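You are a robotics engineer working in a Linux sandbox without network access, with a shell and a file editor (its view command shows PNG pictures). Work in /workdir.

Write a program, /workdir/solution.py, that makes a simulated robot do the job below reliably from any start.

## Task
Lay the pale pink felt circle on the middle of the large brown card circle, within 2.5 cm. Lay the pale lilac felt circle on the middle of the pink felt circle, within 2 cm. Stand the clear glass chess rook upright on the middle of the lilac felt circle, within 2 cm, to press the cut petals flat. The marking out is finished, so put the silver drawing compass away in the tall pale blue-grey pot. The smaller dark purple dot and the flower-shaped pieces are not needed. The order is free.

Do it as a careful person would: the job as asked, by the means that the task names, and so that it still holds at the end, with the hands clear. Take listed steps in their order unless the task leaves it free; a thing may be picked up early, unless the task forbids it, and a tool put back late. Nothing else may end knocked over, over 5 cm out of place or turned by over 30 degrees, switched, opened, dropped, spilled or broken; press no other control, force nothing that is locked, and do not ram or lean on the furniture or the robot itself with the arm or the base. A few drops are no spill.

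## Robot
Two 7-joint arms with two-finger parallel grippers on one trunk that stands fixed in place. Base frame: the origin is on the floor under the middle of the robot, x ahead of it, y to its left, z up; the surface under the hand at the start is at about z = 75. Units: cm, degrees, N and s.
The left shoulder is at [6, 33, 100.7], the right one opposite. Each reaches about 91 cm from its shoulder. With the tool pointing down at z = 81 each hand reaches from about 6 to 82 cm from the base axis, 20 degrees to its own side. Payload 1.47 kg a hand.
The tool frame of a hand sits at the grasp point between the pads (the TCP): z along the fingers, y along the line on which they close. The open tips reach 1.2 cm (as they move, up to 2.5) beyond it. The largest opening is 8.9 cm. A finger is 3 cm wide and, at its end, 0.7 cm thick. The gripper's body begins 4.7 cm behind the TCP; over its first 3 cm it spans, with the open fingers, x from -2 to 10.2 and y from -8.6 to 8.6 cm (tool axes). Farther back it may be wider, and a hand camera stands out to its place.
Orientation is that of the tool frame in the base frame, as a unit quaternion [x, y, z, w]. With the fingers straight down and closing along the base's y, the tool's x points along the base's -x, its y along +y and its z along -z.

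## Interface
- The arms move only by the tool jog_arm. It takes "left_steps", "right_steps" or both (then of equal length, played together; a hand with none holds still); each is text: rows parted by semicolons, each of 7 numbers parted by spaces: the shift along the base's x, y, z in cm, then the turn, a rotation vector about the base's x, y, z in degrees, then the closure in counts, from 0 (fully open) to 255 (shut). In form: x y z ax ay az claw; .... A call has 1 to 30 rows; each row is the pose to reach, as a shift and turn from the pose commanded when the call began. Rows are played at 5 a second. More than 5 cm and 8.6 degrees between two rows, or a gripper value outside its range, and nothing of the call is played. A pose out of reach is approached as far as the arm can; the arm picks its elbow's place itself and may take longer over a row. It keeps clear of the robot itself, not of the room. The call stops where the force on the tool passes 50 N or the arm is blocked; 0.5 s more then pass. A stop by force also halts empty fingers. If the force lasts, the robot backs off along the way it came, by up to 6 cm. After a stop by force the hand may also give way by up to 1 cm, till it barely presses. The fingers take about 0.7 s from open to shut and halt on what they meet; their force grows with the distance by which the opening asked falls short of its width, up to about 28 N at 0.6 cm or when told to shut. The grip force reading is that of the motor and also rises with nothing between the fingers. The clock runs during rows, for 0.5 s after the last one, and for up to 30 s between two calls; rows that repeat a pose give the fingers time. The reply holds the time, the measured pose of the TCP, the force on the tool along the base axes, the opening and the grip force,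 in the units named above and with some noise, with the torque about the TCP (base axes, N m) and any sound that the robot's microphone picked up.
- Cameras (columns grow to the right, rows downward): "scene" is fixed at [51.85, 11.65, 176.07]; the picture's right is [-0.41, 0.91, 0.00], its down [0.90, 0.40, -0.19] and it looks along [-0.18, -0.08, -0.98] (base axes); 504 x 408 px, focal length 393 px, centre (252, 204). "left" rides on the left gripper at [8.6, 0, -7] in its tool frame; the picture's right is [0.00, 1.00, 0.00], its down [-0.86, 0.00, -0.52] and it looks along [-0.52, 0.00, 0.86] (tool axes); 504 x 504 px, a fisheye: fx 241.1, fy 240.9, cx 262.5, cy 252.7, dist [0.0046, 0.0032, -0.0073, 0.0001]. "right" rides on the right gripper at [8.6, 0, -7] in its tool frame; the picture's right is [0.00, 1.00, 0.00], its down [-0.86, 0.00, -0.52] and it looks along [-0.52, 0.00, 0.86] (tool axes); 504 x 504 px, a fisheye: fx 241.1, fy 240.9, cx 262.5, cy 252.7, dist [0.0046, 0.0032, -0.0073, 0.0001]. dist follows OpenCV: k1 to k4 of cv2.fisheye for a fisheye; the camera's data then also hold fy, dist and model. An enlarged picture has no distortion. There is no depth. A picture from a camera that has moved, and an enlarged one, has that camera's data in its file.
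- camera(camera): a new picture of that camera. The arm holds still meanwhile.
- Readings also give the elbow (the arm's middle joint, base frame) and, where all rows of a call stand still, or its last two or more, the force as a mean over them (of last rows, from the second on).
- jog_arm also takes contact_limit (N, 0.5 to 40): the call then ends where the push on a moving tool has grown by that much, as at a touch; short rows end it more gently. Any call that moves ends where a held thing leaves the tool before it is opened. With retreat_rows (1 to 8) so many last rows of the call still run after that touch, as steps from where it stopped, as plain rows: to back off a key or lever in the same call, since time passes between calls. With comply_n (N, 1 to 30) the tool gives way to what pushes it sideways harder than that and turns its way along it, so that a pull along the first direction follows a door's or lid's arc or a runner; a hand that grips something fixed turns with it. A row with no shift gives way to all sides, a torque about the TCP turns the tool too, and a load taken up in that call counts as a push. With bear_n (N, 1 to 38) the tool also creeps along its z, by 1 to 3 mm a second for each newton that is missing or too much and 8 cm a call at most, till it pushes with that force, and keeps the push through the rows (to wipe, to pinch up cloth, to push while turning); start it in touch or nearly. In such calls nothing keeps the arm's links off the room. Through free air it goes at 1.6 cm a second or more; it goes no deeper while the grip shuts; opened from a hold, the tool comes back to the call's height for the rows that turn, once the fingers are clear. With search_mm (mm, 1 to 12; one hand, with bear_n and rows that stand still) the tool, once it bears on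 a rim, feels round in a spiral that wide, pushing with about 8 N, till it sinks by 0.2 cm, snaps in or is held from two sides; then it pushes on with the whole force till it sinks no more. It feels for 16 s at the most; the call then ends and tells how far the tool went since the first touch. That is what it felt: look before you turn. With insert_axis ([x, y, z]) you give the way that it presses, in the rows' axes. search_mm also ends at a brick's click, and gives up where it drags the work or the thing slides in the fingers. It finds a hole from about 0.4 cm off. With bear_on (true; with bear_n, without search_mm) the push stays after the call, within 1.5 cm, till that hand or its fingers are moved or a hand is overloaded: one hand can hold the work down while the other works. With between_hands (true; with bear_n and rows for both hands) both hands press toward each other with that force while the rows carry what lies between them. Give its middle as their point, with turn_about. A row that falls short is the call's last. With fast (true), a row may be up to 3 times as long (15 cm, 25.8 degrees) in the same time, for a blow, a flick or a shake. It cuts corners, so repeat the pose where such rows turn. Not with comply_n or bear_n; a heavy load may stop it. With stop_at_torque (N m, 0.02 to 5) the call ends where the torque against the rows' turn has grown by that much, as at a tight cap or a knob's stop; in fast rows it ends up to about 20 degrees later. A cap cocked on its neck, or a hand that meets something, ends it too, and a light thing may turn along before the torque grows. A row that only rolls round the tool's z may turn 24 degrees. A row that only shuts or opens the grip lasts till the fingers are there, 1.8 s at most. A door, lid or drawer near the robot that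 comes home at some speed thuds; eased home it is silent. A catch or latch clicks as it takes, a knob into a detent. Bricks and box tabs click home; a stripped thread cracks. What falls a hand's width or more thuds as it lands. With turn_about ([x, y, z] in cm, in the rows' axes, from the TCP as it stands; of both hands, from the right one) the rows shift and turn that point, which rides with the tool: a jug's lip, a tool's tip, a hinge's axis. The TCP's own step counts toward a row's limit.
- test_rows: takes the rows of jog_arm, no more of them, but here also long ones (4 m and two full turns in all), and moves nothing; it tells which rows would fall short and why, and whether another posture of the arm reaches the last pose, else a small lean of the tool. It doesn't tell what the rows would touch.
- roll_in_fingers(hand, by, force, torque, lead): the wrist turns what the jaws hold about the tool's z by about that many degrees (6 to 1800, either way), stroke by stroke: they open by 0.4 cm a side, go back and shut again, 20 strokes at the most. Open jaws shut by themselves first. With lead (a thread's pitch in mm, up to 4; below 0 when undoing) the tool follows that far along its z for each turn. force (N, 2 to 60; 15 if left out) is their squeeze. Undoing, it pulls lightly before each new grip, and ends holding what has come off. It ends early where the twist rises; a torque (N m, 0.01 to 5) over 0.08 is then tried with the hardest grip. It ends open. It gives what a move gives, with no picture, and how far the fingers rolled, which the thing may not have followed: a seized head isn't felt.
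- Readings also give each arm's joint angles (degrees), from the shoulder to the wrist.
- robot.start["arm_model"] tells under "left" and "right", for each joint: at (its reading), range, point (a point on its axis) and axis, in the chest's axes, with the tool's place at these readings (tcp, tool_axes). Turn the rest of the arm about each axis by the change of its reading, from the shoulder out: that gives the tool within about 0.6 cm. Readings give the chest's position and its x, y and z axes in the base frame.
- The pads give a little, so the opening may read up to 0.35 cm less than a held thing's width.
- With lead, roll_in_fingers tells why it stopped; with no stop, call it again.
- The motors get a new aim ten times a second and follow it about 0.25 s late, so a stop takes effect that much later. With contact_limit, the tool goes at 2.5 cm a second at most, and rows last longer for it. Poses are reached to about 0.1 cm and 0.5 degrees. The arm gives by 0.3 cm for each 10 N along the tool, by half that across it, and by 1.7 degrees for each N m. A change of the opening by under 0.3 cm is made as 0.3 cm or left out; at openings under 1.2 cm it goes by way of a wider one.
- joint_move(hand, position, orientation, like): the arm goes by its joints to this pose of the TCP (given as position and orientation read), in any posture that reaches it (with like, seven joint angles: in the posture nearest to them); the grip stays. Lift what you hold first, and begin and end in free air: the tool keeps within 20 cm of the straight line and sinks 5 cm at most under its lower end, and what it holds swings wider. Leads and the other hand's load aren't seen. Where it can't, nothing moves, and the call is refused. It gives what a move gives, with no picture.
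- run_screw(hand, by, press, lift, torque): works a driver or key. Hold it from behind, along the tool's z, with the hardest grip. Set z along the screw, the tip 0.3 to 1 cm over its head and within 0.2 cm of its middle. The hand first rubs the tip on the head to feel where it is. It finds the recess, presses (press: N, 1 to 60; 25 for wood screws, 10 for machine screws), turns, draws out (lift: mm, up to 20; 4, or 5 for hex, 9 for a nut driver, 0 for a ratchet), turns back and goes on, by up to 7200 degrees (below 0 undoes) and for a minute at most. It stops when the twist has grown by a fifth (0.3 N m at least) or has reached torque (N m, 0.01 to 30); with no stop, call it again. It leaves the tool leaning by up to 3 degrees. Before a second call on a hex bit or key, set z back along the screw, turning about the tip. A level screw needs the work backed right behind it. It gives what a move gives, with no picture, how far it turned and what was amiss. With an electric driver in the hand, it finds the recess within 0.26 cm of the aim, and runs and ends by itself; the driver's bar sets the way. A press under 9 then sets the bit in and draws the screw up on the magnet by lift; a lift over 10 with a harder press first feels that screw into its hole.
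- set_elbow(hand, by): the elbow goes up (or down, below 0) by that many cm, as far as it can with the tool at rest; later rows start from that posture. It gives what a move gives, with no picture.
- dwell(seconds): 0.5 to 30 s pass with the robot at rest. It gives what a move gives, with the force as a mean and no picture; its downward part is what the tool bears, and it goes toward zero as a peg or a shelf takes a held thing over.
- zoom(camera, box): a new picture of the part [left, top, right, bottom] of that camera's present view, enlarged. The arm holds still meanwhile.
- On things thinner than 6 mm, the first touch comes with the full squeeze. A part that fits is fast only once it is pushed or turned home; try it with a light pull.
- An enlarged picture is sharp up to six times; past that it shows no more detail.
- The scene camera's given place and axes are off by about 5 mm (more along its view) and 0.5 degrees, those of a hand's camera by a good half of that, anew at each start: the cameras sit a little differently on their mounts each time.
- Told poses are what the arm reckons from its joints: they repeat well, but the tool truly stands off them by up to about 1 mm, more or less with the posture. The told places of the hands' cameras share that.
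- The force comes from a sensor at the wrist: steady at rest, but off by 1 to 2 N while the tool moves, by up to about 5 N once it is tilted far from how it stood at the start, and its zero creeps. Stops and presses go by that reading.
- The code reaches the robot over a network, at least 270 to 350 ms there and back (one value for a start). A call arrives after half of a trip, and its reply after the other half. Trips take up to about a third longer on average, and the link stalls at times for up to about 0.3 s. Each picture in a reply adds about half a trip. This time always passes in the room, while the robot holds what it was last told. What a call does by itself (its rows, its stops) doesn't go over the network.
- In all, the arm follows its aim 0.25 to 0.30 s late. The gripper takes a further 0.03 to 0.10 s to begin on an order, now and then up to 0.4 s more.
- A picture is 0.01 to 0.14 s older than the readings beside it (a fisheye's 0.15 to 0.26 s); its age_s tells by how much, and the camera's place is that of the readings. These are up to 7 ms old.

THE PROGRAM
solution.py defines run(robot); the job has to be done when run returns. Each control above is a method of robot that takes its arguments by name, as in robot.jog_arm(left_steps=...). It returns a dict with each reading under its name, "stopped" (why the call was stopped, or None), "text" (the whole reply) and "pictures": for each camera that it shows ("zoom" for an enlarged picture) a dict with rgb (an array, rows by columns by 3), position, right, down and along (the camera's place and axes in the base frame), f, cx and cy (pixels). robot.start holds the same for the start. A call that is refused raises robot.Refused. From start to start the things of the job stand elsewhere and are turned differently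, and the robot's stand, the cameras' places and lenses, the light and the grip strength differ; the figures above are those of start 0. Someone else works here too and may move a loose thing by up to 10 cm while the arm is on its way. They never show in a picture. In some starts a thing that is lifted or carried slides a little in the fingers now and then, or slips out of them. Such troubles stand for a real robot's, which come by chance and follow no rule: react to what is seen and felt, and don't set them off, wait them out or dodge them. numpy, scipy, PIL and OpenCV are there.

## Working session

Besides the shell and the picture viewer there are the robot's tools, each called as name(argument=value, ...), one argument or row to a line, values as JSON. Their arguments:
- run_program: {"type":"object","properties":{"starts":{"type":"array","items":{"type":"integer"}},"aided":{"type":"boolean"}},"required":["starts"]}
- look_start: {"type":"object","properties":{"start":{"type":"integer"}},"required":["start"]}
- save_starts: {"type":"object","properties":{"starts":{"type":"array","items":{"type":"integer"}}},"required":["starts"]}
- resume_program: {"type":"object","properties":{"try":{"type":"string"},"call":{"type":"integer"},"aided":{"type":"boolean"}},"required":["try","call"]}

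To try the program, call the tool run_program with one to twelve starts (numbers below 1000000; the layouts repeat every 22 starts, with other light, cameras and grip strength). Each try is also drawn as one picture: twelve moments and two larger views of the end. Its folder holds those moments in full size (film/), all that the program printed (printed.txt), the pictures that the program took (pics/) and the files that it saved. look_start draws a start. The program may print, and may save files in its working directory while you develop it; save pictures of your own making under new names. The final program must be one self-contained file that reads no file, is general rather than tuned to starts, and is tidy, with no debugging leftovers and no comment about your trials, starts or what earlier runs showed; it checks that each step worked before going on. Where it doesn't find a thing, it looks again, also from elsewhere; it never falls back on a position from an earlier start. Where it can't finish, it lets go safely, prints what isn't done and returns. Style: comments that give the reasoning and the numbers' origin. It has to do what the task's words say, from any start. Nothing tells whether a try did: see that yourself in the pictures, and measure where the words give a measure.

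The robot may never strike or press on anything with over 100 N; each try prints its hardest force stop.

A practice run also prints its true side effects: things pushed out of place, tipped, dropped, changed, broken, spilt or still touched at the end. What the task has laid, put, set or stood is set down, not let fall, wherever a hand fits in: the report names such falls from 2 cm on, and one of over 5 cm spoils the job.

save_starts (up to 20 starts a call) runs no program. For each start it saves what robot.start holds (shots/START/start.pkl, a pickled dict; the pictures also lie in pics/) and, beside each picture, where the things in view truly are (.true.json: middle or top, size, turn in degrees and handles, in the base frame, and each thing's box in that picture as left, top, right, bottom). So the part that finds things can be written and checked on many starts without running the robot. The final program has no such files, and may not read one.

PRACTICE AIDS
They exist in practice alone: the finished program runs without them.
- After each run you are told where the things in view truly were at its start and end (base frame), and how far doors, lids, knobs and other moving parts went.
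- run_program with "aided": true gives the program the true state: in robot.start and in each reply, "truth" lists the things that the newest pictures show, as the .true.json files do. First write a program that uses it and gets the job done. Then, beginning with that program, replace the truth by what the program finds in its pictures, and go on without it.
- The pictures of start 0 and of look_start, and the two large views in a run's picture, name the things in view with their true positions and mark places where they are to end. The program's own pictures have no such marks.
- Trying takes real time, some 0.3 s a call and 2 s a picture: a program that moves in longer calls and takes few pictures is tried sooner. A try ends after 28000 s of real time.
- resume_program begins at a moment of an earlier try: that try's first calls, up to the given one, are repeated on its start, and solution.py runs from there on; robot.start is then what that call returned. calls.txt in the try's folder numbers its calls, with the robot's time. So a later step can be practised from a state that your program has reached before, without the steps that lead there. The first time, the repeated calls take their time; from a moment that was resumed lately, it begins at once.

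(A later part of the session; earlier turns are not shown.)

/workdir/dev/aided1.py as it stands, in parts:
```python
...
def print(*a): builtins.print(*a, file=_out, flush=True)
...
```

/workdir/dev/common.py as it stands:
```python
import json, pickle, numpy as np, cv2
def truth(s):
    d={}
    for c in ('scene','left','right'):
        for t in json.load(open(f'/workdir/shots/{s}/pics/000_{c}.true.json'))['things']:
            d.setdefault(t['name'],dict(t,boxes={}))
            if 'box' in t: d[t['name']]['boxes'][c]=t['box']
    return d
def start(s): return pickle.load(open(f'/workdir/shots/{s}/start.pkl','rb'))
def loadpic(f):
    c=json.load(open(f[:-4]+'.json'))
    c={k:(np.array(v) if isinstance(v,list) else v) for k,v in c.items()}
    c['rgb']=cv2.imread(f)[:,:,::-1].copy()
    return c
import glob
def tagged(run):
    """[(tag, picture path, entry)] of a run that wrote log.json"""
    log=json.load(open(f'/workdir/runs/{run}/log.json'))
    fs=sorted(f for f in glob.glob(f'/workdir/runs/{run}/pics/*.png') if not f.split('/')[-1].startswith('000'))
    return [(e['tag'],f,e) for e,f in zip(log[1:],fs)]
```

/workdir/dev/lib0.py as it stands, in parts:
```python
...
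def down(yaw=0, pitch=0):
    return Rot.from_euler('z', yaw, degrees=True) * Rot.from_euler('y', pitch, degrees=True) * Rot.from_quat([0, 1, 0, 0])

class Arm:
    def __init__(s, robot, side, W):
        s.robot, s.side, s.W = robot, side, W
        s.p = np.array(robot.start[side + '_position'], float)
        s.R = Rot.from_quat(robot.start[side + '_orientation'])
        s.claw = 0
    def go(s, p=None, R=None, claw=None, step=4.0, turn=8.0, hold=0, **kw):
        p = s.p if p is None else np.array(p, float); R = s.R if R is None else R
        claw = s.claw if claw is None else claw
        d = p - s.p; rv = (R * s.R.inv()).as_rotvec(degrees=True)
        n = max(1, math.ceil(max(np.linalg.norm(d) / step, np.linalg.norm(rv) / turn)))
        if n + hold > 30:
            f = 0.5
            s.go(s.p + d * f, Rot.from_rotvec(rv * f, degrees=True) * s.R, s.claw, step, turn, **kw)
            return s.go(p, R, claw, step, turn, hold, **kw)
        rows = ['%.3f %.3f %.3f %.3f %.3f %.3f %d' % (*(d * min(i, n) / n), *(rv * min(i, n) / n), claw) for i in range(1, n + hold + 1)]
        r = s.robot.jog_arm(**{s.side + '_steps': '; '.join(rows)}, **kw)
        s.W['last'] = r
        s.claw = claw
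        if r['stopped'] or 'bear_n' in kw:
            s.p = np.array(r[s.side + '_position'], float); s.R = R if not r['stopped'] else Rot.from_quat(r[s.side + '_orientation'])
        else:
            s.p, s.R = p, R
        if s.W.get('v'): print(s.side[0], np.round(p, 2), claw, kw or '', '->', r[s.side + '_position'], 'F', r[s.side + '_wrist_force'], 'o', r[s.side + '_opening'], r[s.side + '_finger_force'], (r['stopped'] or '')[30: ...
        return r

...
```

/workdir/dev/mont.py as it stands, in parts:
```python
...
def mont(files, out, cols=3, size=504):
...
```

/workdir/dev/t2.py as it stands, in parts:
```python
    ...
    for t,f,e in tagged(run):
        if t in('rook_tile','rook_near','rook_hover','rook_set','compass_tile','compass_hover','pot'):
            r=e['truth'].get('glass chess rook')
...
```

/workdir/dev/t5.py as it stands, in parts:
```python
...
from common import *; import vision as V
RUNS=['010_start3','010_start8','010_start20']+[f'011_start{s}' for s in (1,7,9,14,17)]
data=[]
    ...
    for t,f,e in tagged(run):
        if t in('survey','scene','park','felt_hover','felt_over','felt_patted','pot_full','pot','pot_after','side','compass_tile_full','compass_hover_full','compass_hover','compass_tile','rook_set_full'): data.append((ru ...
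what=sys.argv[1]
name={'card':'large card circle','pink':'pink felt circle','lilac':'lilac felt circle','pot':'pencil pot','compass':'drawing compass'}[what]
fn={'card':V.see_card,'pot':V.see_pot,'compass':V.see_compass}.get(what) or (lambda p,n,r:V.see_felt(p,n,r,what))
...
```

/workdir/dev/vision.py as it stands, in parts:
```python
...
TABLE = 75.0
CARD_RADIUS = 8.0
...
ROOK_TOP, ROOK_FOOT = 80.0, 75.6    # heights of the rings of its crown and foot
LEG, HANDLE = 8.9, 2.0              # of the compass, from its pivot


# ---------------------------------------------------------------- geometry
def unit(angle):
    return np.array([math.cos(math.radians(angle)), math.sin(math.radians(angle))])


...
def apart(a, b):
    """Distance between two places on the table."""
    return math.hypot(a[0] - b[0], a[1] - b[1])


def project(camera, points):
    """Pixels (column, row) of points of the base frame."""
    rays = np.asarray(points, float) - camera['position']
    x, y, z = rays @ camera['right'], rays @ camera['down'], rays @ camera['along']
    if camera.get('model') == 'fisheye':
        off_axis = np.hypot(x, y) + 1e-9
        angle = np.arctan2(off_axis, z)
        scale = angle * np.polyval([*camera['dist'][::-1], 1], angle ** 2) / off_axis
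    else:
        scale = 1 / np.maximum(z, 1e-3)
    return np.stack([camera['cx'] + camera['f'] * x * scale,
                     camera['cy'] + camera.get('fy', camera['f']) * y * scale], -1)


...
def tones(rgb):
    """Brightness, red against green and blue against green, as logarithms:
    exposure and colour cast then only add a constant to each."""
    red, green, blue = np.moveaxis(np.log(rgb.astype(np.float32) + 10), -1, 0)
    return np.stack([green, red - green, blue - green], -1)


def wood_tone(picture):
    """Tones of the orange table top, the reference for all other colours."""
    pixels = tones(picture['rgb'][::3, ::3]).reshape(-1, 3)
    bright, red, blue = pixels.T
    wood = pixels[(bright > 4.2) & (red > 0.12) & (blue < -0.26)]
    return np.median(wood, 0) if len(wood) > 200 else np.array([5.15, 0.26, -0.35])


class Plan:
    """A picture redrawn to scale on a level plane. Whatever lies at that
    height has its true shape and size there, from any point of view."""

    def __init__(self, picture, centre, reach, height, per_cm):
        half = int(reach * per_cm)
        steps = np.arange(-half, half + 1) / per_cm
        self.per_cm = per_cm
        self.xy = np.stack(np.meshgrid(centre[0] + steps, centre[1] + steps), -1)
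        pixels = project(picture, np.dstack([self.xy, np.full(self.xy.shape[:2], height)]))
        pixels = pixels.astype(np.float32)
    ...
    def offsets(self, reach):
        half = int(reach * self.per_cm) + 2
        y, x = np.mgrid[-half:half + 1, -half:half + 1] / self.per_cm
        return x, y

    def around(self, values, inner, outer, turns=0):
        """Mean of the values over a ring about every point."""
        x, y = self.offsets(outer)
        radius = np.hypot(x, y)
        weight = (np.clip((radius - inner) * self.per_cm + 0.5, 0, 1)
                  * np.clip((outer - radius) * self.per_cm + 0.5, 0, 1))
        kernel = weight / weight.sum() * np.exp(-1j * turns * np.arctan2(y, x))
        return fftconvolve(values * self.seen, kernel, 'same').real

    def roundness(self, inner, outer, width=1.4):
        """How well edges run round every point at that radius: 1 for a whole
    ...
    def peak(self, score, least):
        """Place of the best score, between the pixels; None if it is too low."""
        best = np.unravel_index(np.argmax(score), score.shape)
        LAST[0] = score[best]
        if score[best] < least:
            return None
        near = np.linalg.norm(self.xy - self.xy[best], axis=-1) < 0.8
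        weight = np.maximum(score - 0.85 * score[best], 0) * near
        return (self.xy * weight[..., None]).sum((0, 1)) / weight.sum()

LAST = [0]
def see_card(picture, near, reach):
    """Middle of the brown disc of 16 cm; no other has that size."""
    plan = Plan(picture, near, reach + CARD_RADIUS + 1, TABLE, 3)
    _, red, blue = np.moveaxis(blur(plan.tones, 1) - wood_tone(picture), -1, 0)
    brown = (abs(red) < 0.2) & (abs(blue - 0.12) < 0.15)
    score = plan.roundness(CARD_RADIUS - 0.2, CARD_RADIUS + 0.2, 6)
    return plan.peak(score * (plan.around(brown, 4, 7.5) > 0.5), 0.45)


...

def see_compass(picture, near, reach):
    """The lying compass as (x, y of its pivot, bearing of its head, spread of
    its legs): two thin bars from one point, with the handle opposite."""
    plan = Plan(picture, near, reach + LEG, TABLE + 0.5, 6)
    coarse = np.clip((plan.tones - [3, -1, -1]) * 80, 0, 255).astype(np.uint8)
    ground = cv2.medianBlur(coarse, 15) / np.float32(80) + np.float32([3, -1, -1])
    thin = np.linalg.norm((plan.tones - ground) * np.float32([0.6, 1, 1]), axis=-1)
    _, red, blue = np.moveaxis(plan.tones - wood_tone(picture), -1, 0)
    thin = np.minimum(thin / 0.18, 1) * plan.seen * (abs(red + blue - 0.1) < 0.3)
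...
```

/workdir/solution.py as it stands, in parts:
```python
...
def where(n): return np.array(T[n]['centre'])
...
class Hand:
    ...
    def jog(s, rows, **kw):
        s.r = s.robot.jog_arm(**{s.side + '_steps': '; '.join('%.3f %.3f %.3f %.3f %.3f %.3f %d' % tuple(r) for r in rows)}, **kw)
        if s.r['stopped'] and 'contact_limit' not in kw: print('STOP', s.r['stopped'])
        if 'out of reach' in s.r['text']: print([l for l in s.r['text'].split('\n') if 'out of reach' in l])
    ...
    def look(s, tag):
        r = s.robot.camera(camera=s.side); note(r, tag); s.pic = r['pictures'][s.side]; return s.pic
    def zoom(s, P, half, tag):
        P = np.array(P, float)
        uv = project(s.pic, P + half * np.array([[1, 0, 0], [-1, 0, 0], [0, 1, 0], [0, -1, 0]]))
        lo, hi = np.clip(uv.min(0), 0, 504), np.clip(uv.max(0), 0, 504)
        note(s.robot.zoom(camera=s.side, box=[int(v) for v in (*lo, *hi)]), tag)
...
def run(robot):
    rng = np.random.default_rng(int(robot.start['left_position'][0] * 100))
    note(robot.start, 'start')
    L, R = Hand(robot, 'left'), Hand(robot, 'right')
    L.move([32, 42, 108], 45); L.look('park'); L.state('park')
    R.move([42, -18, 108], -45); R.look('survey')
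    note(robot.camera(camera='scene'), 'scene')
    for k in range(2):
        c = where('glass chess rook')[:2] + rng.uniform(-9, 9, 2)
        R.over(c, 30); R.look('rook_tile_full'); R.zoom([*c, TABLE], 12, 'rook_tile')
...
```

View /workdir/view/m.png

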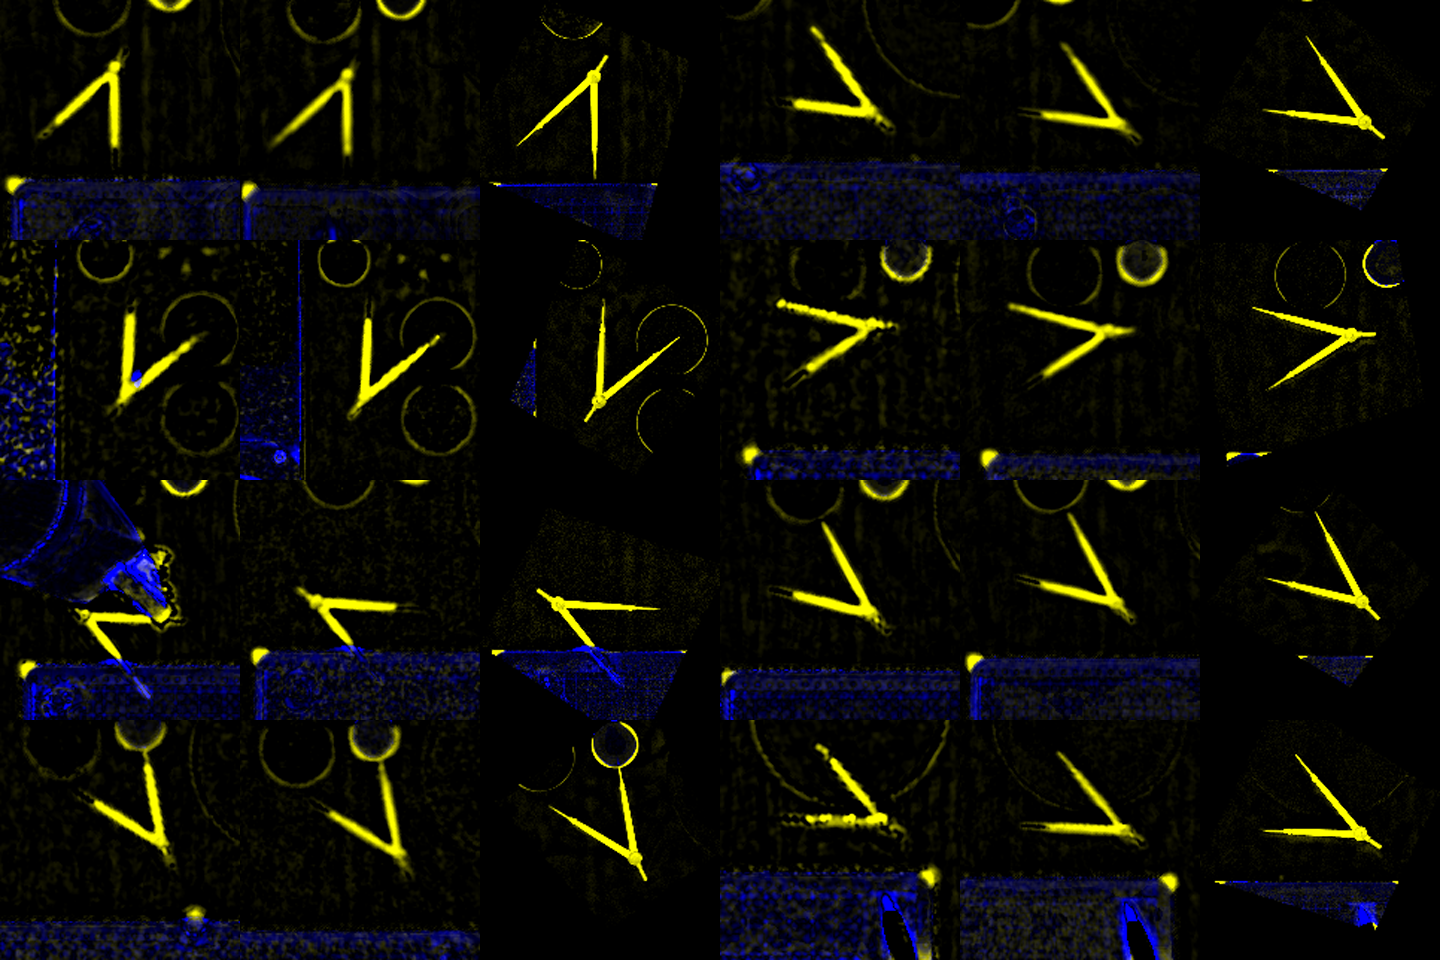

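```bash
cd /workdir; python3 - <<'E'
s=open('dev/vision.py').read()
s=s[:s.index('def see_compass')]
s=s.replace("""reach + CARD_RADIUS + 1, TABLE, 3)""","""reach + CARD_RADIUS + 1, TABLE, 4)""")
s=s.replace("""    score = plan.roundness(CARD_RADIUS - 0.2, CARD_RADIUS + 0.2, 6)
""","""    # From close by, the camera's error in height changes the size by 3 %.
    score = np.max([plan.roundness(CARD_RADIUS * size - 0.2, CARD_RADIUS * size + 0.2, 4)
                    for size in (0.97, 1, 1.03)], 0)
""").replace("> 0.5), 0.45)","> 0.5), 0.4)")
s+='''def metal(plan, picture):
    """How much each point looks like a thin silver bar, from 0 to 1: greyer than
    the ground about it or, where the ground is grey too, lighter or darker."""
    low = np.float32([3, -1, -1])
    coarse = np.clip((plan.tones - low) * 80, 0, 255).astype(np.uint8)
    ground = cv2.medianBlur(coarse, int(1.25 * plan.per_cm) * 2 + 1) / np.float32(80) + low
    grey = wood_tone(picture)[1:] + GREY
    colour, ground_colour = (np.linalg.norm(t[..., 1:] - grey, axis=-1) for t in (plan.tones, ground))
    greyer = (ground_colour - colour) / np.maximum(ground_colour, 0.25) / 0.7
    contrast = abs(plan.tones[..., 0] - ground[..., 0]) / 0.2 * (ground_colour < 0.18)
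    return (np.clip(np.maximum(greyer, contrast), 0, 1) * plan.seen).astype(np.float32)


def compass_kernel(plan, heading, spread):
    """Mean over the compass's outline less the mean over a margin round it."""
    x, y = plan.offsets(LEG + 1)
    outside = np.hypot(x, y) - 0.6                      # the hub
    for angle, length, width in ((heading, HANDLE, 0.22), (heading + 180 - spread / 2, LEG, 0.33),
                                 (heading + 180 + spread / 2, LEG, 0.33)):
        cos, sin = unit(angle)
        ahead = np.clip(x * cos + y * sin, 0, length)
        taper = 1 - 0.8 * (ahead / LEG) ** 2
        outside = np.minimum(outside, np.hypot(x - ahead * cos, y - ahead * sin) - width * taper)
    inside = np.clip(0.5 - outside * plan.per_cm, 0, 1)
    margin = (outside > 0.15) & (outside < 0.8)
    return (inside / inside.sum() - margin / margin.sum()).astype(np.float32)


def see_compass(picture, near, reach):
    """The lying compass: x and y of its pivot, and the bearing of its head.
    Its legs lie 48 degrees apart, and 12 once a hand has pressed them together."""
    headings, spreads = np.arange(0, 360, 5), (12, 24, 36, 48)
    for per_cm in (4, 10):
        plan = Plan(picture, near, reach + LEG + 1, TABLE + 0.5, per_cm)
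        bars = metal(plan, picture)
        fits = []
        for heading in headings:
            for spread in spreads:
                score = cv2.matchTemplate(bars, compass_kernel(plan, heading, spread), cv2.TM_CCORR)
                _, top, _, corner = cv2.minMaxLoc(score)
                fits.append((top, heading, spread, np.add(corner, (len(bars) - len(score)) // 2)))
        top, heading, spread, (column, row) = max(fits, key=lambda fit: fit[0])
        near, reach = plan.xy[row, column], 1.5
        headings, spreads = heading + np.arange(-6, 7, 1.5), spread + np.arange(-6, 7, 3)
    LAST[0] = top
    return np.array([*near, heading, spread]) if top > 0.42 else None
'''
s=s.replace("# of the compass, from its pivot\n","# of the compass, from its pivot\nGREY = np.array([-0.28, 0.37])      # red and blue tone of grey things, against the wood\n")
open('dev/vision.py','w').write(s)
E
for w in card compass; do echo == $w; python3 dev/t5.py $w | grep -v 'ok 0.*FALSE \[\]'| cut -c1-320; done
```

```text
== card
time 0.21
st_scene ok 21 [0.44, 0.6, 0.64, 0.67] err 1.4 | none 0 | miss [0.38] | FALSE []
st_left ok 21 [0.43, 0.44, 0.45, 0.46] err 0.8 | none 0 | miss [0.36] | FALSE []
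st_right ok 22 [0.58, 0.6, 0.62, 0.63] err 0.8 | none 0 | miss [] | FALSE []
survey ok 16 [0.65, 0.67, 0.68, 0.69] err 0.7 | none 0 | miss [] | FALSE []
scene ok 9 [0.44, 0.64, 0.64, 0.74] err 1.3 | none 0 | miss [] | FALSE []
compass_tile_full ok 8 [0.65, 0.72, 0.77, 0.77] err 0.6 | none 0 | miss [] | FALSE []
pot_full ok 5 [0.44, 0.44, 0.47, 0.48] err 0.5 | none 0 | miss [0.28, 0.36, 0.35] | FALSE []
compass_hover_full ok 8 [0.5, 0.5, 0.54, 0.59] err 0.5 | none 0 | miss [] | FALSE []
felt_hover ok 16 [0.5, 0.52, 0.55, 0.61] err 0.8 | none 0 | miss [] | FALSE []
felt_over ok 16 [0.45, 0.46, 0.46, 0.47] err 1.0 | none 0 | miss [] | FALSE []
felt_patted ok 16 [0.42, 0.42, 0.47, 0.62] err 0.9 | none 0 | miss [] | FALSE []
rook_set_full ok 8 [0.45, 0.65, 0.68, 0.69] err 0.9 | none 0 | miss [] | FALSE []
== compass
[-0.13 -0.22] 29.5 48.0
[0.35 0.18] 29.5 48.0
[-0.28 -0.05] 30.0 48.0
[-0.07  0.15] 30.5 48.0
[0.05 0.12] 31.5 51.0
[ 0.13 -0.24] 30.5 48.0
[-0.25  0.07] 30.5 48.0
[-0.04 -0.16] 30.5 48.0
time 0.8
st_scene ok 18 [0.55, 0.58, 0.6, 0.64] err 1.4 | none 0 | miss [0.42] | FALSE [(0.42, 's2', [45.0, -3.0, 63.0, 12.0]), (0.56, 's4', [31.0, -10.0, 317.0, 6.0]), (0.45, 's11', [51.0, -21.0, 177.0, 12.0])]
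st_right ok 15 [0.45, 0.49, 0.53, 0.53] err 0.7 | none 0 | miss [0.34, 0.4] | FALSE [(0.45, 's3', [69.0, 15.0, 216.0, 12.0]), (0.55, 's7', [50.0, 17.0, 280.0, 6.0]), (0.53, 's11', [58.0, 5.0, 254.0, 6.0]), (0.5, 's19', [57.0, 15.0, 253.0, 6.0]), (0.59, 's21', [50.0, 17.0, 278.0, 6.0])]
survey ok 8 [0.54, 0.57, 0.58, 0.62] err 0.8 | none 0.4 | miss [] | FALSE [(0.46, '_start3', [60.0, 10.0, 237.0, 39.0]), (0.43, '_start8', [66.0, 5.0, 234.0, 42.0]), (0.42, 'start20', [61.0, -1.0, 234.0, 42.0]), (0.44, '_start7', [56.0, -5.0, 237.0, 39.0]), (0.5, '_start9', [61.0, 10.0, 237.0, 39.0]), (0.43, 'start14',
scene ok 8 [0.57, 0.59, 0.65, 0.67] err 1.5 | none 0.38 | miss [] | FALSE []
compass_tile_full ok 8 [0.64, 0.72, 0.76, 0.76] err 0.6 | none 0 | miss [] | FALSE []
compass_tile ok 8 [0.72, 0.76, 0.78, 0.79] err 0.5 | none 0 | miss [] | FALSE []
compass_hover_full ok 8 [0.6, 0.72, 0.73, 0.73] err 0.4 | none 0 | miss [] | FALSE []
compass_hover ok 8 [0.71, 0.75, 0.75, 0.79] err 0.4 | none 0 | miss [] | FALSE []
felt_patted ok 0 [] err 0 | none 0.39 | miss [0.28] | FALSE [(0.52, '_start3', [60.0, -12.0, 143.0, 15.0]), (0.46, '_start8', [68.0, -17.0, 152.0, 42.0]), (0.57, 'start20', [38.0, -21.0, 35.0, 21.0]), (0.5, 'start20', [61.0, -1.0, 240.0, 36.0]), (0.49, '_start1', [61.0, 4.0, 242.0, 33.0]), (0.49, '_start1', [61.0, 5.0,
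```

```bash
cd /workdir; sed -i 's|/ 0.2 \* (ground_colour < 0.18)|/ 0.2 * (ground_colour + colour < 0.3)|' dev/vision.py; cat > dev/t1.py <<'E'
import sys; sys.path.insert(0,'dev')
from common import *; from mont import mont
import vision as V
fs=[];L=[]
for run in ['010_start3','010_start8','010_start20']+[f'011_start{s}' for s in (1,7,9,14,17)]:
    for t,f,e in tagged(run):
        pic=loadpic(f)
        if t in('felt_patted','felt_over'):
            c=e['truth']['large card circle']['centre']; V.see_card(pic,c,3); s=V.LAST[0]
            if s<0.47: 
                P=V.Plan(pic,c,11,75,14); fs.append(cv2.putText(np.ascontiguousarray((np.exp(np.dstack([P.tones[...,0]+P.tones[...,2],P.tones[...,0],P.tones[...,0]+P.tones[...,1]]))-10).clip(0,255).astype(np.uint8)),'%s %.2f'%(run,s),(3,15),0,.5,(0,0,0)))
        if t in('rook_tile','pot','rook_near','pot_after'):
            d=pic['along']+pic['right']*(252-pic['cx'])/pic['f']+pic['down']*(252-pic['cy'])/pic['f']
            m=pic['position']+d*(75-pic['position'][2])/d[2]
            r=V.see_compass(pic,m,12); c=e['truth'].get('drawing compass')
            if r is not None and (c is None or V.apart(r,c['centre'])>5): L.append((round(V.LAST[0],2),t,np.round(r).tolist()))
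print(sorted(L)[::-1])
mont(fs,'view/m.png',5,300)
E
python3 dev/t1.py
```

```text
[(0.54, 'pot_after', [56.0, 19.0, 83.0, 18.0]), (0.53, 'rook_tile', [72.0, 12.0, 257.0, 6.0]), (0.52, 'rook_tile', [71.0, 10.0, 259.0, 6.0]), (0.52, 'pot_after', [72.0, 16.0, 82.0, 12.0]), (0.52, 'pot_after', [66.0, 20.0, 84.0, 15.0]), (0.51, 'pot_after', [66.0, 11.0, 84.0, 12.0]), (0.5, 'pot', [65.0, 24.0, 86.0, 27.0]), (0.49, 'pot_after', [66.0, 16.0, 80.0, 12.0]), (0.49, 'pot', [65.0, 19.0, 86.0, 30.0]), (0.48, 'pot_after', [76.0, 24.0, 78.0, 27.0]), (0.48, 'pot', [76.0, 24.0, 78.0, 27.0]), (0.46, 'rook_tile', [28.0, -2.0, 270.0, 6.0]), (0.45, 'pot', [71.0, 26.0, 95.0, 12.0]), (0.45, 'pot', [65.0, 14.0, 262.0, 18.0]), (0.45, 'pot', [56.0, 21.0, 85.0, 12.0]), (0.44, 'pot_after', [79.0, 33.0, 266.0, 9.0]), (0.44, 'pot', [66.0, 36.0, 275.0, 12.0]), (0.43, 'rook_tile', [38.0, -5.0, 34.0, 33.0]), (0.42, 'pot', [74.0, 19.0, 260.0, 21.0])]
```

View /workdir/view/m.png

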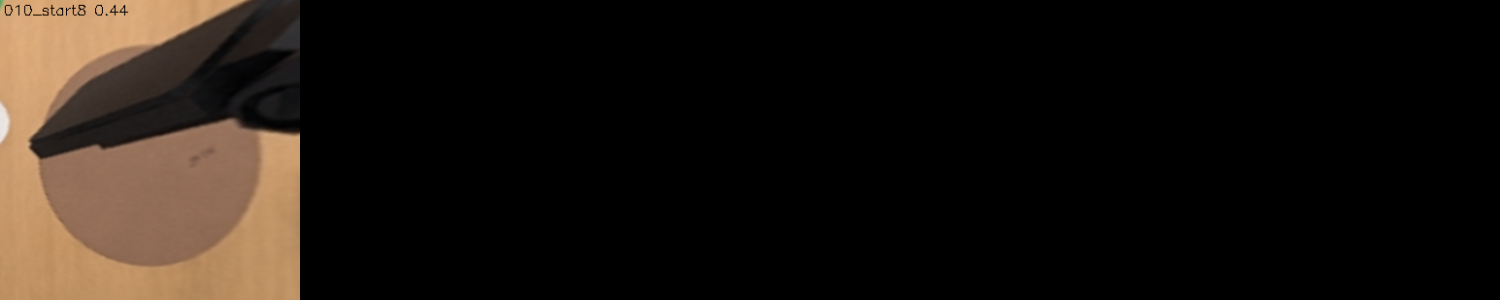

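```bash
cd /workdir; cat > dev/main.py <<'E'
"""Stacks two felt circles and a glass rook on a card circle, and puts a compass in its pot.

The left hand stows the compass first, since it may lie on the felt or the card. The right
hand then builds the stack. Both parts run as a loop: look what is still to do, do that one
step, look again. A thing that has slipped or been moved is so simply found and taken anew.
Units are cm, degrees and N, in the base frame.
"""
import itertools
import math

import cv2
import numpy as np
from scipy.signal import fftconvolve
from scipy.spatial.transform import Rotation

# Measured sizes of the things.
TABLE = 75.0
CARD_RADIUS = 8.0
FELT_RADIUS = 3.0
POT_RIM, POT_FLOOR = 84.3, 75.6     # heights of the rim and of the inner floor
POT_OUTER, POT_INNER = 3.4, 2.85    # radii
ROOK_TOP, ROOK_FOOT = 80.0, 75.6    # heights of the rings of the crown and the foot
LEG, HANDLE = 8.9, 2.0              # lengths on the compass, from its pivot
GREY = np.array([-0.28, 0.37])      # red and blue tone of grey things, against the wood

# The hand.
STROKE = 8.9                        # widest opening
FINGERTIP = 2.6                     # reach of the nearly shut fingers beyond the TCP
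CAMERA = np.array([8.6, 0, -7])     # in the tool frame
HELD_PIVOT = np.array([0.8, 0, 2.15])   # the held compass's pivot, in the tool frame

# Heights of the TCP.
SURVEY = 98                         # the camera is 30 cm over the table
HOVER = 91                          # the fingertips clear the pot and the glue gun
CLOSE = 84                          # they just clear the rook, and hide nothing under them

MIDDLE = np.array([46.0, 0.0])      # of the part of the table that the hands reach
# The stack from the bottom, and how far off the middle of the one below each layer may lie:
# what the task allows, less 0.5 cm for the error of the measurement.
LAYERS = ('card', 'pink', 'lilac', 'rook')
LIMITS = {'pink': 2.0, 'lilac': 1.5, 'rook': 1.5}


class Trouble(Exception):
    """A step has not gone as planned."""


# ------------------------------------------------------------------ geometry

def unit(angle):
    return np.array([math.cos(math.radians(angle)), math.sin(math.radians(angle))])


def bearing(vector):
    return math.degrees(math.atan2(vector[1], vector[0]))


def apart(a, b):
    """Distance between two places, seen from above."""
    return math.hypot(a[0] - b[0], a[1] - b[1])


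def attitude(yaw, pitch=0):
    """The tool's orientation. At pitch 0 it points down, with its camera on the side
    opposite to the bearing yaw; a positive pitch swings the fingers to that side."""
    return Rotation.from_euler('ZY', [yaw, pitch], degrees=True) * Rotation.from_quat([0, 1, 0, 0])


def project(camera, points):
    """Pixels (column, row) of points of the base frame."""
    rays = np.asarray(points, float) - camera['position']
    x, y, z = rays @ camera['right'], rays @ camera['down'], rays @ camera['along']
    if camera.get('model') == 'fisheye':
        off_axis = np.hypot(x, y) + 1e-9
        angle = np.arctan2(off_axis, z)
        scale = angle * np.polyval([*camera['dist'][::-1], 1], angle ** 2) / off_axis
    else:
        scale = 1 / np.maximum(z, 1e-3)
    return np.stack([camera['cx'] + camera['f'] * x * scale,
                     camera['cy'] + camera.get('fy', camera['f']) * y * scale], -1)


def held_compass(sag, slide, lengths):
    """Points on the two legs of the held compass, in the tool frame. The legs, 12 degrees
    apart, run along the tool's -x, unless they have sagged toward its z or slid outward."""
    cos, sin = unit(sag)
    lengths = np.asarray(lengths, float)[:, None]
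    middle = HELD_PIVOT + (lengths + slide) * [-cos, 0, sin]
    return np.stack([middle + lengths * [0, side * 0.105, 0] for side in (-1, 1)])


def deepest_fit(sag, slide):
    """Pitch, and the TCP's place beyond the pot's axis and its height, at which the compass
    hangs lowest in the pot while it and the hand keep clear of the wall. Slanted, a corner
    of the fingers dips into the mouth, which leaves the points about 1 cm to drop."""
    legs = held_compass(sag, slide, np.linspace(0, LEG, 19))[0]
    # Lower edge and end of a finger as it stands when it has let go, and the gripper's body.
    edge = [(-1.5, 1.7, z) for z in np.linspace(-4.7, FINGERTIP, 19)]
    end = [(x, 1.7, FINGERTIP) for x in np.linspace(-1.5, 1.5, 9)]
    points = np.vstack([legs, edge, end, [(-2.2, 5, -4.7), (-2.2, 5, -12)]])
    beyond, height = np.meshgrid(np.arange(-6, 4, 0.1), np.arange(83, 97, 0.1))
    fits = []
    for pitch in range(0, 76, 3):
        x, y, z = attitude(180, pitch).apply(points).T
        x, z = x + beyond[..., None], z + height[..., None]
        clear = (z > POT_RIM + 0.3) | (np.hypot(x, y) < POT_INNER - 0.4)
        tip = z[..., len(legs) - 1]
        cost = np.where(clear.all(-1), np.maximum(tip, POT_FLOOR + 0.3), np.inf)
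        # Among equals, the highest pose and the middle of the mouth are the safest.
        cost += 0.2 * abs(tip - POT_FLOOR - 0.3) + 0.03 * abs(x[..., len(legs) // 2])
        best = np.argmin(cost)
        fits.append((cost.flat[best], pitch, beyond.flat[best], height.flat[best]))
    return min(fits)[1:]


# -------------------------------------------------------------------- vision

def blur(image, sigma):
    return cv2.GaussianBlur(image, (0, 0), sigma)


def tones(rgb):
    """Brightness, red against green and blue against green, as logarithms:
    exposure and colour cast then only add a constant to each."""
    red, green, blue = np.moveaxis(np.log(rgb.astype(np.float32) + 10), -1, 0)
    return np.stack([green, red - green, blue - green], -1)


def background(image, width):
    """Tones without whatever is narrower than half that width (pixels)."""
    middle = np.median(image.reshape(-1, 3), 0)
    coarse = np.clip((image - middle) * 80 + 128.5, 0, 255).astype(np.uint8)
    return (cv2.medianBlur(coarse, int(width) | 1) - np.float32(128)) / 80 + middle


def with_wood(picture):
    """Adds the tones of the orange table top, the reference for all other colours."""
    pixels = tones(picture['rgb'][::3, ::3]).reshape(-1, 3)
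    bright, red, blue = pixels.T
    wood = pixels[(bright > 4.2) & (red > 0.12) & (blue < -0.26)]
    usual = np.float32([5.15, 0.26, -0.35])
    return dict(picture, wood=np.median(wood, 0) if len(wood) > 200 else usual)


class Plan:
    """A picture redrawn to scale on a level plane. Whatever lies at that
    height has its true shape and size there, from any point of view."""

    def __init__(self, picture, centre, reach, height, per_cm):
        half = int(reach * per_cm)
        steps = np.arange(-half, half + 1) / per_cm
        self.per_cm = per_cm
        self.xy = np.stack(np.meshgrid(centre[0] + steps, centre[1] + steps), -1)
        points = np.dstack([self.xy, np.full(self.xy.shape[:2], height)])
        pixels = project(picture, points).astype(np.float32)
        rgb = cv2.remap(picture['rgb'].astype(np.float32), pixels, None, cv2.INTER_CUBIC,
                        borderMode=cv2.BORDER_REPLICATE)
        self.tones = tones(rgb.clip(0, 255)) - picture['wood']
        rows, columns = picture['rgb'].shape[:2]
        rays = points - picture['position']
        rays /= np.linalg.norm(rays, axis=-1, keepdims=True)
        # Under 24 degrees to the plane, the view is too smeared.
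        self.seen = ((pixels > 1) & (pixels < [columns - 2, rows - 2])).all(-1) & (rays[..., 2] < -0.4)
        if picture.get('model') == 'fisheye':
            # The lens ends 60 degrees off its axis; the gripper's body begins 34 under it.
            ahead = rays @ picture['along']
            self.seen &= (ahead > 0.5) & (rays @ picture['down'] < 0.68 * ahead)

    def offsets(self, reach):
        half = int(reach * self.per_cm) + 2
        y, x = np.mgrid[-half:half + 1, -half:half + 1] / self.per_cm
        return x, y

    def around(self, values, inner, outer, turns=0):
        """Mean of the values over a ring about every point."""
        x, y = self.offsets(outer)
        radius = np.hypot(x, y)
        weight = (np.clip((radius - inner) * self.per_cm + 0.5, 0, 1)
                  * np.clip((outer - radius) * self.per_cm + 0.5, 0, 1))
        kernel = weight / weight.sum() * np.exp(-1j * turns * np.arctan2(y, x))
        return fftconvolve(values * self.seen, kernel, 'same').real

    def edges(self, width=1.4):
        """Direction of the edges finer than that width (pixels), as unit complex numbers of
        the doubled angle. The faint rings of glass so count as much as strong outlines."""
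        smooth = blur(self.tones, 0.6)
        detail = (smooth - blur(smooth, width)) * np.float32([1, 1.5, 1.5])
        slope = cv2.Sobel(detail, -1, 1, 0) + 1j * cv2.Sobel(detail, -1, 0, 1)
        doubled = (slope ** 2).sum(-1)
        energy = blur((abs(slope) ** 2).sum(-1), 1)
        noise = 2 * np.median(energy[self.seen]) + 1e-6 if self.seen.any() else 1
        return (blur(doubled.real, 1) + 1j * blur(doubled.imag, 1)) / (energy + noise)

    def roundness(self, edges, inner, outer):
        """How well edges run round every point: near 1 for a circle, 0 for lines and grids."""
        return self.around(edges, inner, outer, turns=2)

    def peak(self, score, least):
        """Place of the best score, between the pixels; None if it is too low."""
        best = np.unravel_index(np.argmax(score), score.shape)
        LAST[0] = score[best]  #DEV
        if score[best] < least:
            return None
        near = np.linalg.norm(self.xy - self.xy[best], axis=-1) < 0.8
        weight = np.maximum(score - 0.85 * score[best], 0) * near
        return (self.xy * weight[..., None]).sum((0, 1)) / weight.sum()


LAST = [0]  #DEV
def see_card(picture, near, reach):
    """Middle of the brown disc of 16 cm; no other has that size."""
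    plan = Plan(picture, near, reach + CARD_RADIUS + 1, TABLE, 4)
    _, red, blue = np.moveaxis(blur(plan.tones, 1), -1, 0)
    brown = (abs(red) < 0.2) & (abs(blue - 0.12) < 0.15)
    edges = plan.edges(4)
    # From close by, the error in the camera's height changes the size by 3 %.
    score = np.max([plan.roundness(edges, CARD_RADIUS * size - 0.2, CARD_RADIUS * size + 0.2)
                    for size in (0.97, 1, 1.03)], 0)
    return plan.peak(score * (plan.around(brown, 4, 7.5) > 0.5), 0.4)


def see_felt(picture, near, reach, lilac):
    """Middle of the pink or the lilac disc of 6 cm.

    Against the wood, (red, blue) is about (0, 0.47) for pink and (-0.06, 0.64) for lilac;
    white has (-0.24, 0.33), purple (0, 1.0), and the flowers have more red. The felt sheets
    have the discs' colours, but go on beyond a disc's rim."""
    plan = Plan(picture, near, reach + 5, TABLE + 0.3, 6)
    bright, red, blue = np.moveaxis(blur(plan.tones, 1), -1, 0)
    pastel = (red + blue > 0.2) & (red < 0.13) & (blue > 0.28) & (blue < 0.82) & (bright > -0.65)
    felt = pastel & ((blue - 0.4 * red > 0.56) == lilac)
    score = plan.around(felt, -1, FELT_RADIUS) - 2 * plan.around(felt, FELT_RADIUS + 0.4, 4.2)
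    return plan.peak(score, 0.5)


def see_pot(picture, near, reach):
    """Middle of the pot's mouth: a pale grey ring round a dark floor."""
    plan = Plan(picture, near, reach + POT_OUTER + 1, POT_RIM, 7)
    bright = plan.tones[..., 0]
    grey = np.linalg.norm(plan.tones[..., 1:] - GREY, axis=-1) < 0.22
    rim = plan.around(grey & (bright > -0.5), POT_INNER + 0.1, POT_OUTER - 0.1)
    floor = plan.around(grey & (bright < -0.55), -1, POT_INNER - 0.2)
    ring = plan.roundness(plan.edges(), POT_INNER - 0.1, POT_OUTER + 0.1)
    return plan.peak(ring * rim * np.clip(floor / 0.2, 0, 1), 0.4)


def pot_is_filled(picture, pot):
    """Whether bright legs cross the dark floor of the pot, seen from straight above."""
    plan = Plan(picture, pot, POT_INNER, POT_FLOOR, 15)
    floor = blur(plan.tones[..., 0], 1)[np.linalg.norm(plan.xy - pot, axis=-1) < POT_INNER - 0.4]
    LAST[0] = np.mean(floor > np.median(floor) + 0.3)  #DEV
    return np.mean(floor > np.median(floor) + 0.3) > 0.025


def see_rook(picture, near, reach):
    """Axis of the upright rook. Of the glass only thin rings show: those of the crown and,
    4.4 cm under them, that of the foot. The rook scores about 2, all else under 1."""
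    crown = Plan(picture, near, reach + 2, ROOK_TOP, 22)
    foot = Plan(picture, near, reach + 2, ROOK_FOOT, 22)
    score = 2 * crown.roundness(crown.edges(), 0.68, 1.1) + foot.roundness(foot.edges(), 1.38, 1.54)
    return crown.peak(score, 1.25)


def silver_bars(plan):
    """How much each point looks like a thin silver bar, from 0 to 1: greyer than
    the ground about it or, where the ground is grey too, lighter or darker."""
    own = blur(plan.tones, 0.06 * plan.per_cm)
    ground = background(own, 2.5 * plan.per_cm)
    colour, ground_colour = (np.linalg.norm(t[..., 1:] - GREY, axis=-1) for t in (own, ground))
    greyer = (ground_colour - colour) / np.maximum(ground_colour, 0.25) / 0.7
    contrast = abs(own - ground)[..., 0] / 0.2 * (ground_colour + colour < 0.3)
    return (np.clip(np.maximum(greyer, contrast), 0, 1) * plan.seen).astype(np.float32)


def compass_kernel(plan, heading, spread):
    """Takes the mean over the compass's outline, less the mean over a margin round it."""
    x, y = plan.offsets(LEG + 1)
    outside = np.hypot(x, y) - 0.6      # the hub
    for angle, length, width in ((heading, HANDLE, 0.22),
                                 (heading + 180 - spread / 2, LEG, 0.33),
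                                 (heading + 180 + spread / 2, LEG, 0.33)):
        cos, sin = unit(angle)
        ahead = np.clip(x * cos + y * sin, 0, length)
        taper = 1 - 0.8 * (ahead / LEG) ** 2
        outside = np.minimum(outside, np.hypot(x - ahead * cos, y - ahead * sin) - width * taper)
    inside = np.clip(0.5 - outside * plan.per_cm, 0, 1)
    margin = (outside > 0.15) & (outside < 0.8)
    return (inside / inside.sum() - margin / margin.sum()).astype(np.float32)


def see_compass(picture, near, reach):
    """The lying compass: x and y of its pivot, and the bearing of its head. Its legs lie
    48 degrees apart, and 12 once the fingers have pressed them together."""
    headings, spreads = np.arange(0, 360, 5), (12, 24, 36, 48)
    for per_cm in (4, 10):      # coarsely, then finely about the best fit
        plan = Plan(picture, near, reach + LEG + 1.5, TABLE + 0.5, per_cm)
        bars = silver_bars(plan)
        fits = []
        for heading, spread in itertools.product(headings, spreads):
            score = cv2.matchTemplate(bars, compass_kernel(plan, heading, spread), cv2.TM_CCORR)
            _, top, _, corner = cv2.minMaxLoc(score)
            fits.append((top, heading, spread, *np.add(corner, (len(bars) - len(score)) // 2)))
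        top, heading, spread, column, row = max(fits)
        near, reach = plan.xy[row, column], 1.5
        headings, spreads = heading + np.arange(-6, 7, 1.5), np.clip(spread + np.arange(-6, 7, 3), 10, 60)
    LAST[0] = top  #DEV
    return np.array([*near, heading]) if top > 0.55 else None


def see_change(before, after):
    """A function that tells, from 0 to 1, how much two pictures from one place differ at
    given points. Exposure and shadows change broad areas, and are left out."""
    difference = blur(tones(after['rgb']) - tones(before['rgb']), 1)
    thin = np.linalg.norm(difference - background(difference, 61), axis=-1)
    change = np.clip(thin / 0.2, 0, 1)

    def at(points):
        column, row = np.moveaxis(np.rint(project(after, points)).astype(int), -1, 0)
        return change[row.clip(0, len(change) - 1), column.clip(0, change.shape[1] - 1)].mean()

    return at


def see_held_compass(change, tcp, turn):
    """Sag and slide of the compass in the fingers, from the side; None if it is not there."""
    fits = []
    lengths, past = np.linspace(3, LEG - 0.2, 30), np.linspace(LEG + 0.3, LEG + 1.3, 6)
    for sag, slide in itertools.product(np.arange(-30, 92, 1.5), np.arange(-1.5, 2.6, 0.25)):
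        across = turn.apply([unit(sag)[1], 0, unit(sag)[0]])
        legs, beyond = (tcp + held_compass(sag, slide, part) @ turn.as_matrix().T
                        for part in (lengths, past))
        for shift in np.arange(-0.9, 1, 0.15):       # the camera's own error
            beside = np.stack([legs + (shift + side) * across for side in (-1, 1)])
            on = legs + shift * across
            score = (change(on) - change(beside)
                     + 0.25 * (change(on[:, -6:]) - change(beyond + shift * across)))
            fits.append((score, sag, slide, shift))
    score, sag, slide, shift = max(fits)
    LAST[0] = score, shift  #DEV
    return (sag, slide) if score > 0.4 else None


# How to see each thing, and the height at which a picture of it is enlarged, if it is.
SIGHT = {
    'card': (see_card, None),
    'pink': (lambda *view: see_felt(*view, lilac=False), None),
    'lilac': (lambda *view: see_felt(*view, lilac=True), None),
    'pot': (see_pot, None),
    'rook': (see_rook, 77.5),
    'compass': (see_compass, 75.5),
}


# -------------------------------------------------------------------- motion

class Hand:
    """One arm with its gripper and camera. Its yaw is counted on past a full turn,
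    so that the wrist always rolls the way that its stop allows."""

    def __init__(self, robot, side):
        self.robot, self.side = robot, side
        self.sign = 1 if side == 'left' else -1
        self.shoulder = np.array([6, 33 * self.sign])
        self.claw = 0
        self.yaw = 0
        self.camera_error = np.zeros(3)     # in the tool frame
        self.read(robot.start)

    def read(self, reply):
        self.position = np.array(reply[self.side + '_position'], float)
        self.turn = Rotation.from_quat(reply[self.side + '_orientation'])
        self.opening = reply[self.side + '_opening']
        _, closing, fingers = self.turn.as_matrix().T
        self.yaw += (bearing(closing) - 90 - self.yaw + 180) % 360 - 180
        self.pitch = bearing([-fingers[2], -fingers[:2] @ unit(self.yaw)])

    def outward(self, place):
        """The yaw with the camera on the far side of a place: the middle of the wrist's range."""
        return bearing(place[:2] - self.shoulder) + 180 * self.sign

    def allowed(self, yaw, place):
        """The yaw nearest to this one that the wrist can take at a place. Its stop leaves
        a gap of about 35 degrees, with the camera toward the shoulder."""
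        middle = self.outward(place) - 11 * self.sign
        return middle + np.clip((yaw - middle + 180) % 360 - 180, -162, 162)

    def play(self, rows, **options):
        text = '; '.join(' '.join(f'{value:.3f}' for value in row[:6]) + f' {round(row[6])}'
                         for row in rows)
        reply = self.robot.jog_arm(**{self.side + '_steps': text}, **options)
        self.read(reply)
        return reply['stopped']

    def move(self, goal, yaw=None, pitch=None, step=4.0, touch=None):
        """Goes straight to a pose, by that step a row. With touch (N) it may stop at a
        contact, and tells whether it has; any other stop or shortfall is trouble."""
        start = np.array([*self.position, self.yaw, self.pitch])
        way = np.array([*goal, self.yaw if yaw is None else yaw,
                        self.pitch if pitch is None else pitch]) - start
        # Rows may turn by 8.6 degrees, and a call has 30 at most.
        count = math.ceil(max(np.linalg.norm(way[:3]) / step, np.linalg.norm(way[3:]) / 7.5, 1))
        poses = start + np.outer(np.arange(1, count + 1) / count, way)
        for first in range(0, count, 22):
            rows = [[*(pose[:3] - self.position),
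                     *(attitude(*pose[3:]) * self.turn.inv()).as_rotvec(degrees=True), self.claw]
                    for pose in poses[first:first + 22]]
            stopped = self.play(rows, **({'contact_limit': touch} if touch else {}))
            if stopped and touch:
                return True
            if stopped:
                raise Trouble(f'the {self.side} hand was stopped: {stopped}')
            if np.linalg.norm(self.position - poses[first:first + 22][-1, :3]) > 1:
                raise Trouble(f'the {self.side} hand cannot reach {np.round(goal)}')
        return False

    def lift(self, height, step=2.0):
        if self.position[2] < height - 0.5:
            self.move([*self.position[:2], height], step=step)

    def travel(self, place, height, yaw, pitch=0):
        """Goes over a place, clear of all that stands on the way."""
        self.lift(HOVER)
        self.move([*place[:2], max(height, HOVER)], yaw, pitch)
        if height < HOVER:
            self.move([*place[:2], height], step=2)

    def park(self):
        """Out of the other arm's way and the scene camera's view."""
        place = np.array([32, 40 * self.sign])
        if apart(self.position, place) > 1:
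            self.lift(SURVEY - 4)
            self.move([*place, 108], self.outward(place), 0)

    def look_down(self, place):
        """Brings the camera straight over a place."""
        yaw = self.outward(place)
        self.travel(place[:2] + CAMERA[0] * unit(yaw), SURVEY, yaw)

    def feel_down(self, expected):
        """Lowers the TCP until it touches, about at the expected height, and tells where.
        The arm stops 0.3 s late, so the last centimetres go at 0.75 cm a second."""
        place = self.position[:2]
        if not (self.move([*place, expected + 1.2], step=0.5, touch=4)
                or self.move([*place, expected - 1.5], step=0.15, touch=2)):
            raise Trouble(f'the {self.side} hand has found nothing to touch')
        return self.position[2]

    def fingers(self, opening, rows=6, **options):
        """Brings the fingers to an opening, evenly over that many rows."""
        claw = 255 * (1 - opening / STROKE)
        claws = [*np.linspace(self.claw, claw, rows + 1)[1:], claw, claw]
        self.claw = claw
        self.play([[0] * 6 + [value] for value in claws], **options)

    def picture(self, centre=None, reach=None):
        """A picture; with a centre, enlarged to that reach about it."""
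        whole = self.robot.camera(camera=self.side)['pictures'][self.side]
        picture = whole = with_wood(whole)
        if centre is not None:
            ends = project(whole, centre + reach * np.array([whole['right'], whole['down']])
                           * [[[-1]], [[1]]]).reshape(-1, 2)
            box = np.clip([*ends.min(0), *ends.max(0)], 0, len(whole['rgb']))
            picture = self.robot.zoom(camera=self.side, box=[int(v) for v in box])['pictures']['zoom']
        return dict(picture, wood=whole['wood'],
                    position=picture['position'] + self.turn.apply(self.camera_error))

    def see(self, name, near, reach):
        """Where a new picture shows a thing, within about that reach of a place; or None."""
        finder, height = SIGHT[name]
        near = np.array(near[:2])
        if height is None:
            return finder(self.picture(), near, reach)
        size = LEG if name == 'compass' else 3
        return finder(self.picture(np.array([*near, height]), min(reach + size, 13)), near, reach)


# ----------------------------------------------------------------------- job

class Job:
    def __init__(self, robot):
        self.robot = robot
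        self.left, self.right = Hand(robot, 'left'), Hand(robot, 'right')
        self.places = {}        # where each thing was last seen
        self.homes = {}         # where each was first taken from
        self.load = None        # hand and name of what is being carried
        self.searches = 0
        self.pinches = 0        # failed pinches in a row

    # Finding things

    def overview(self):
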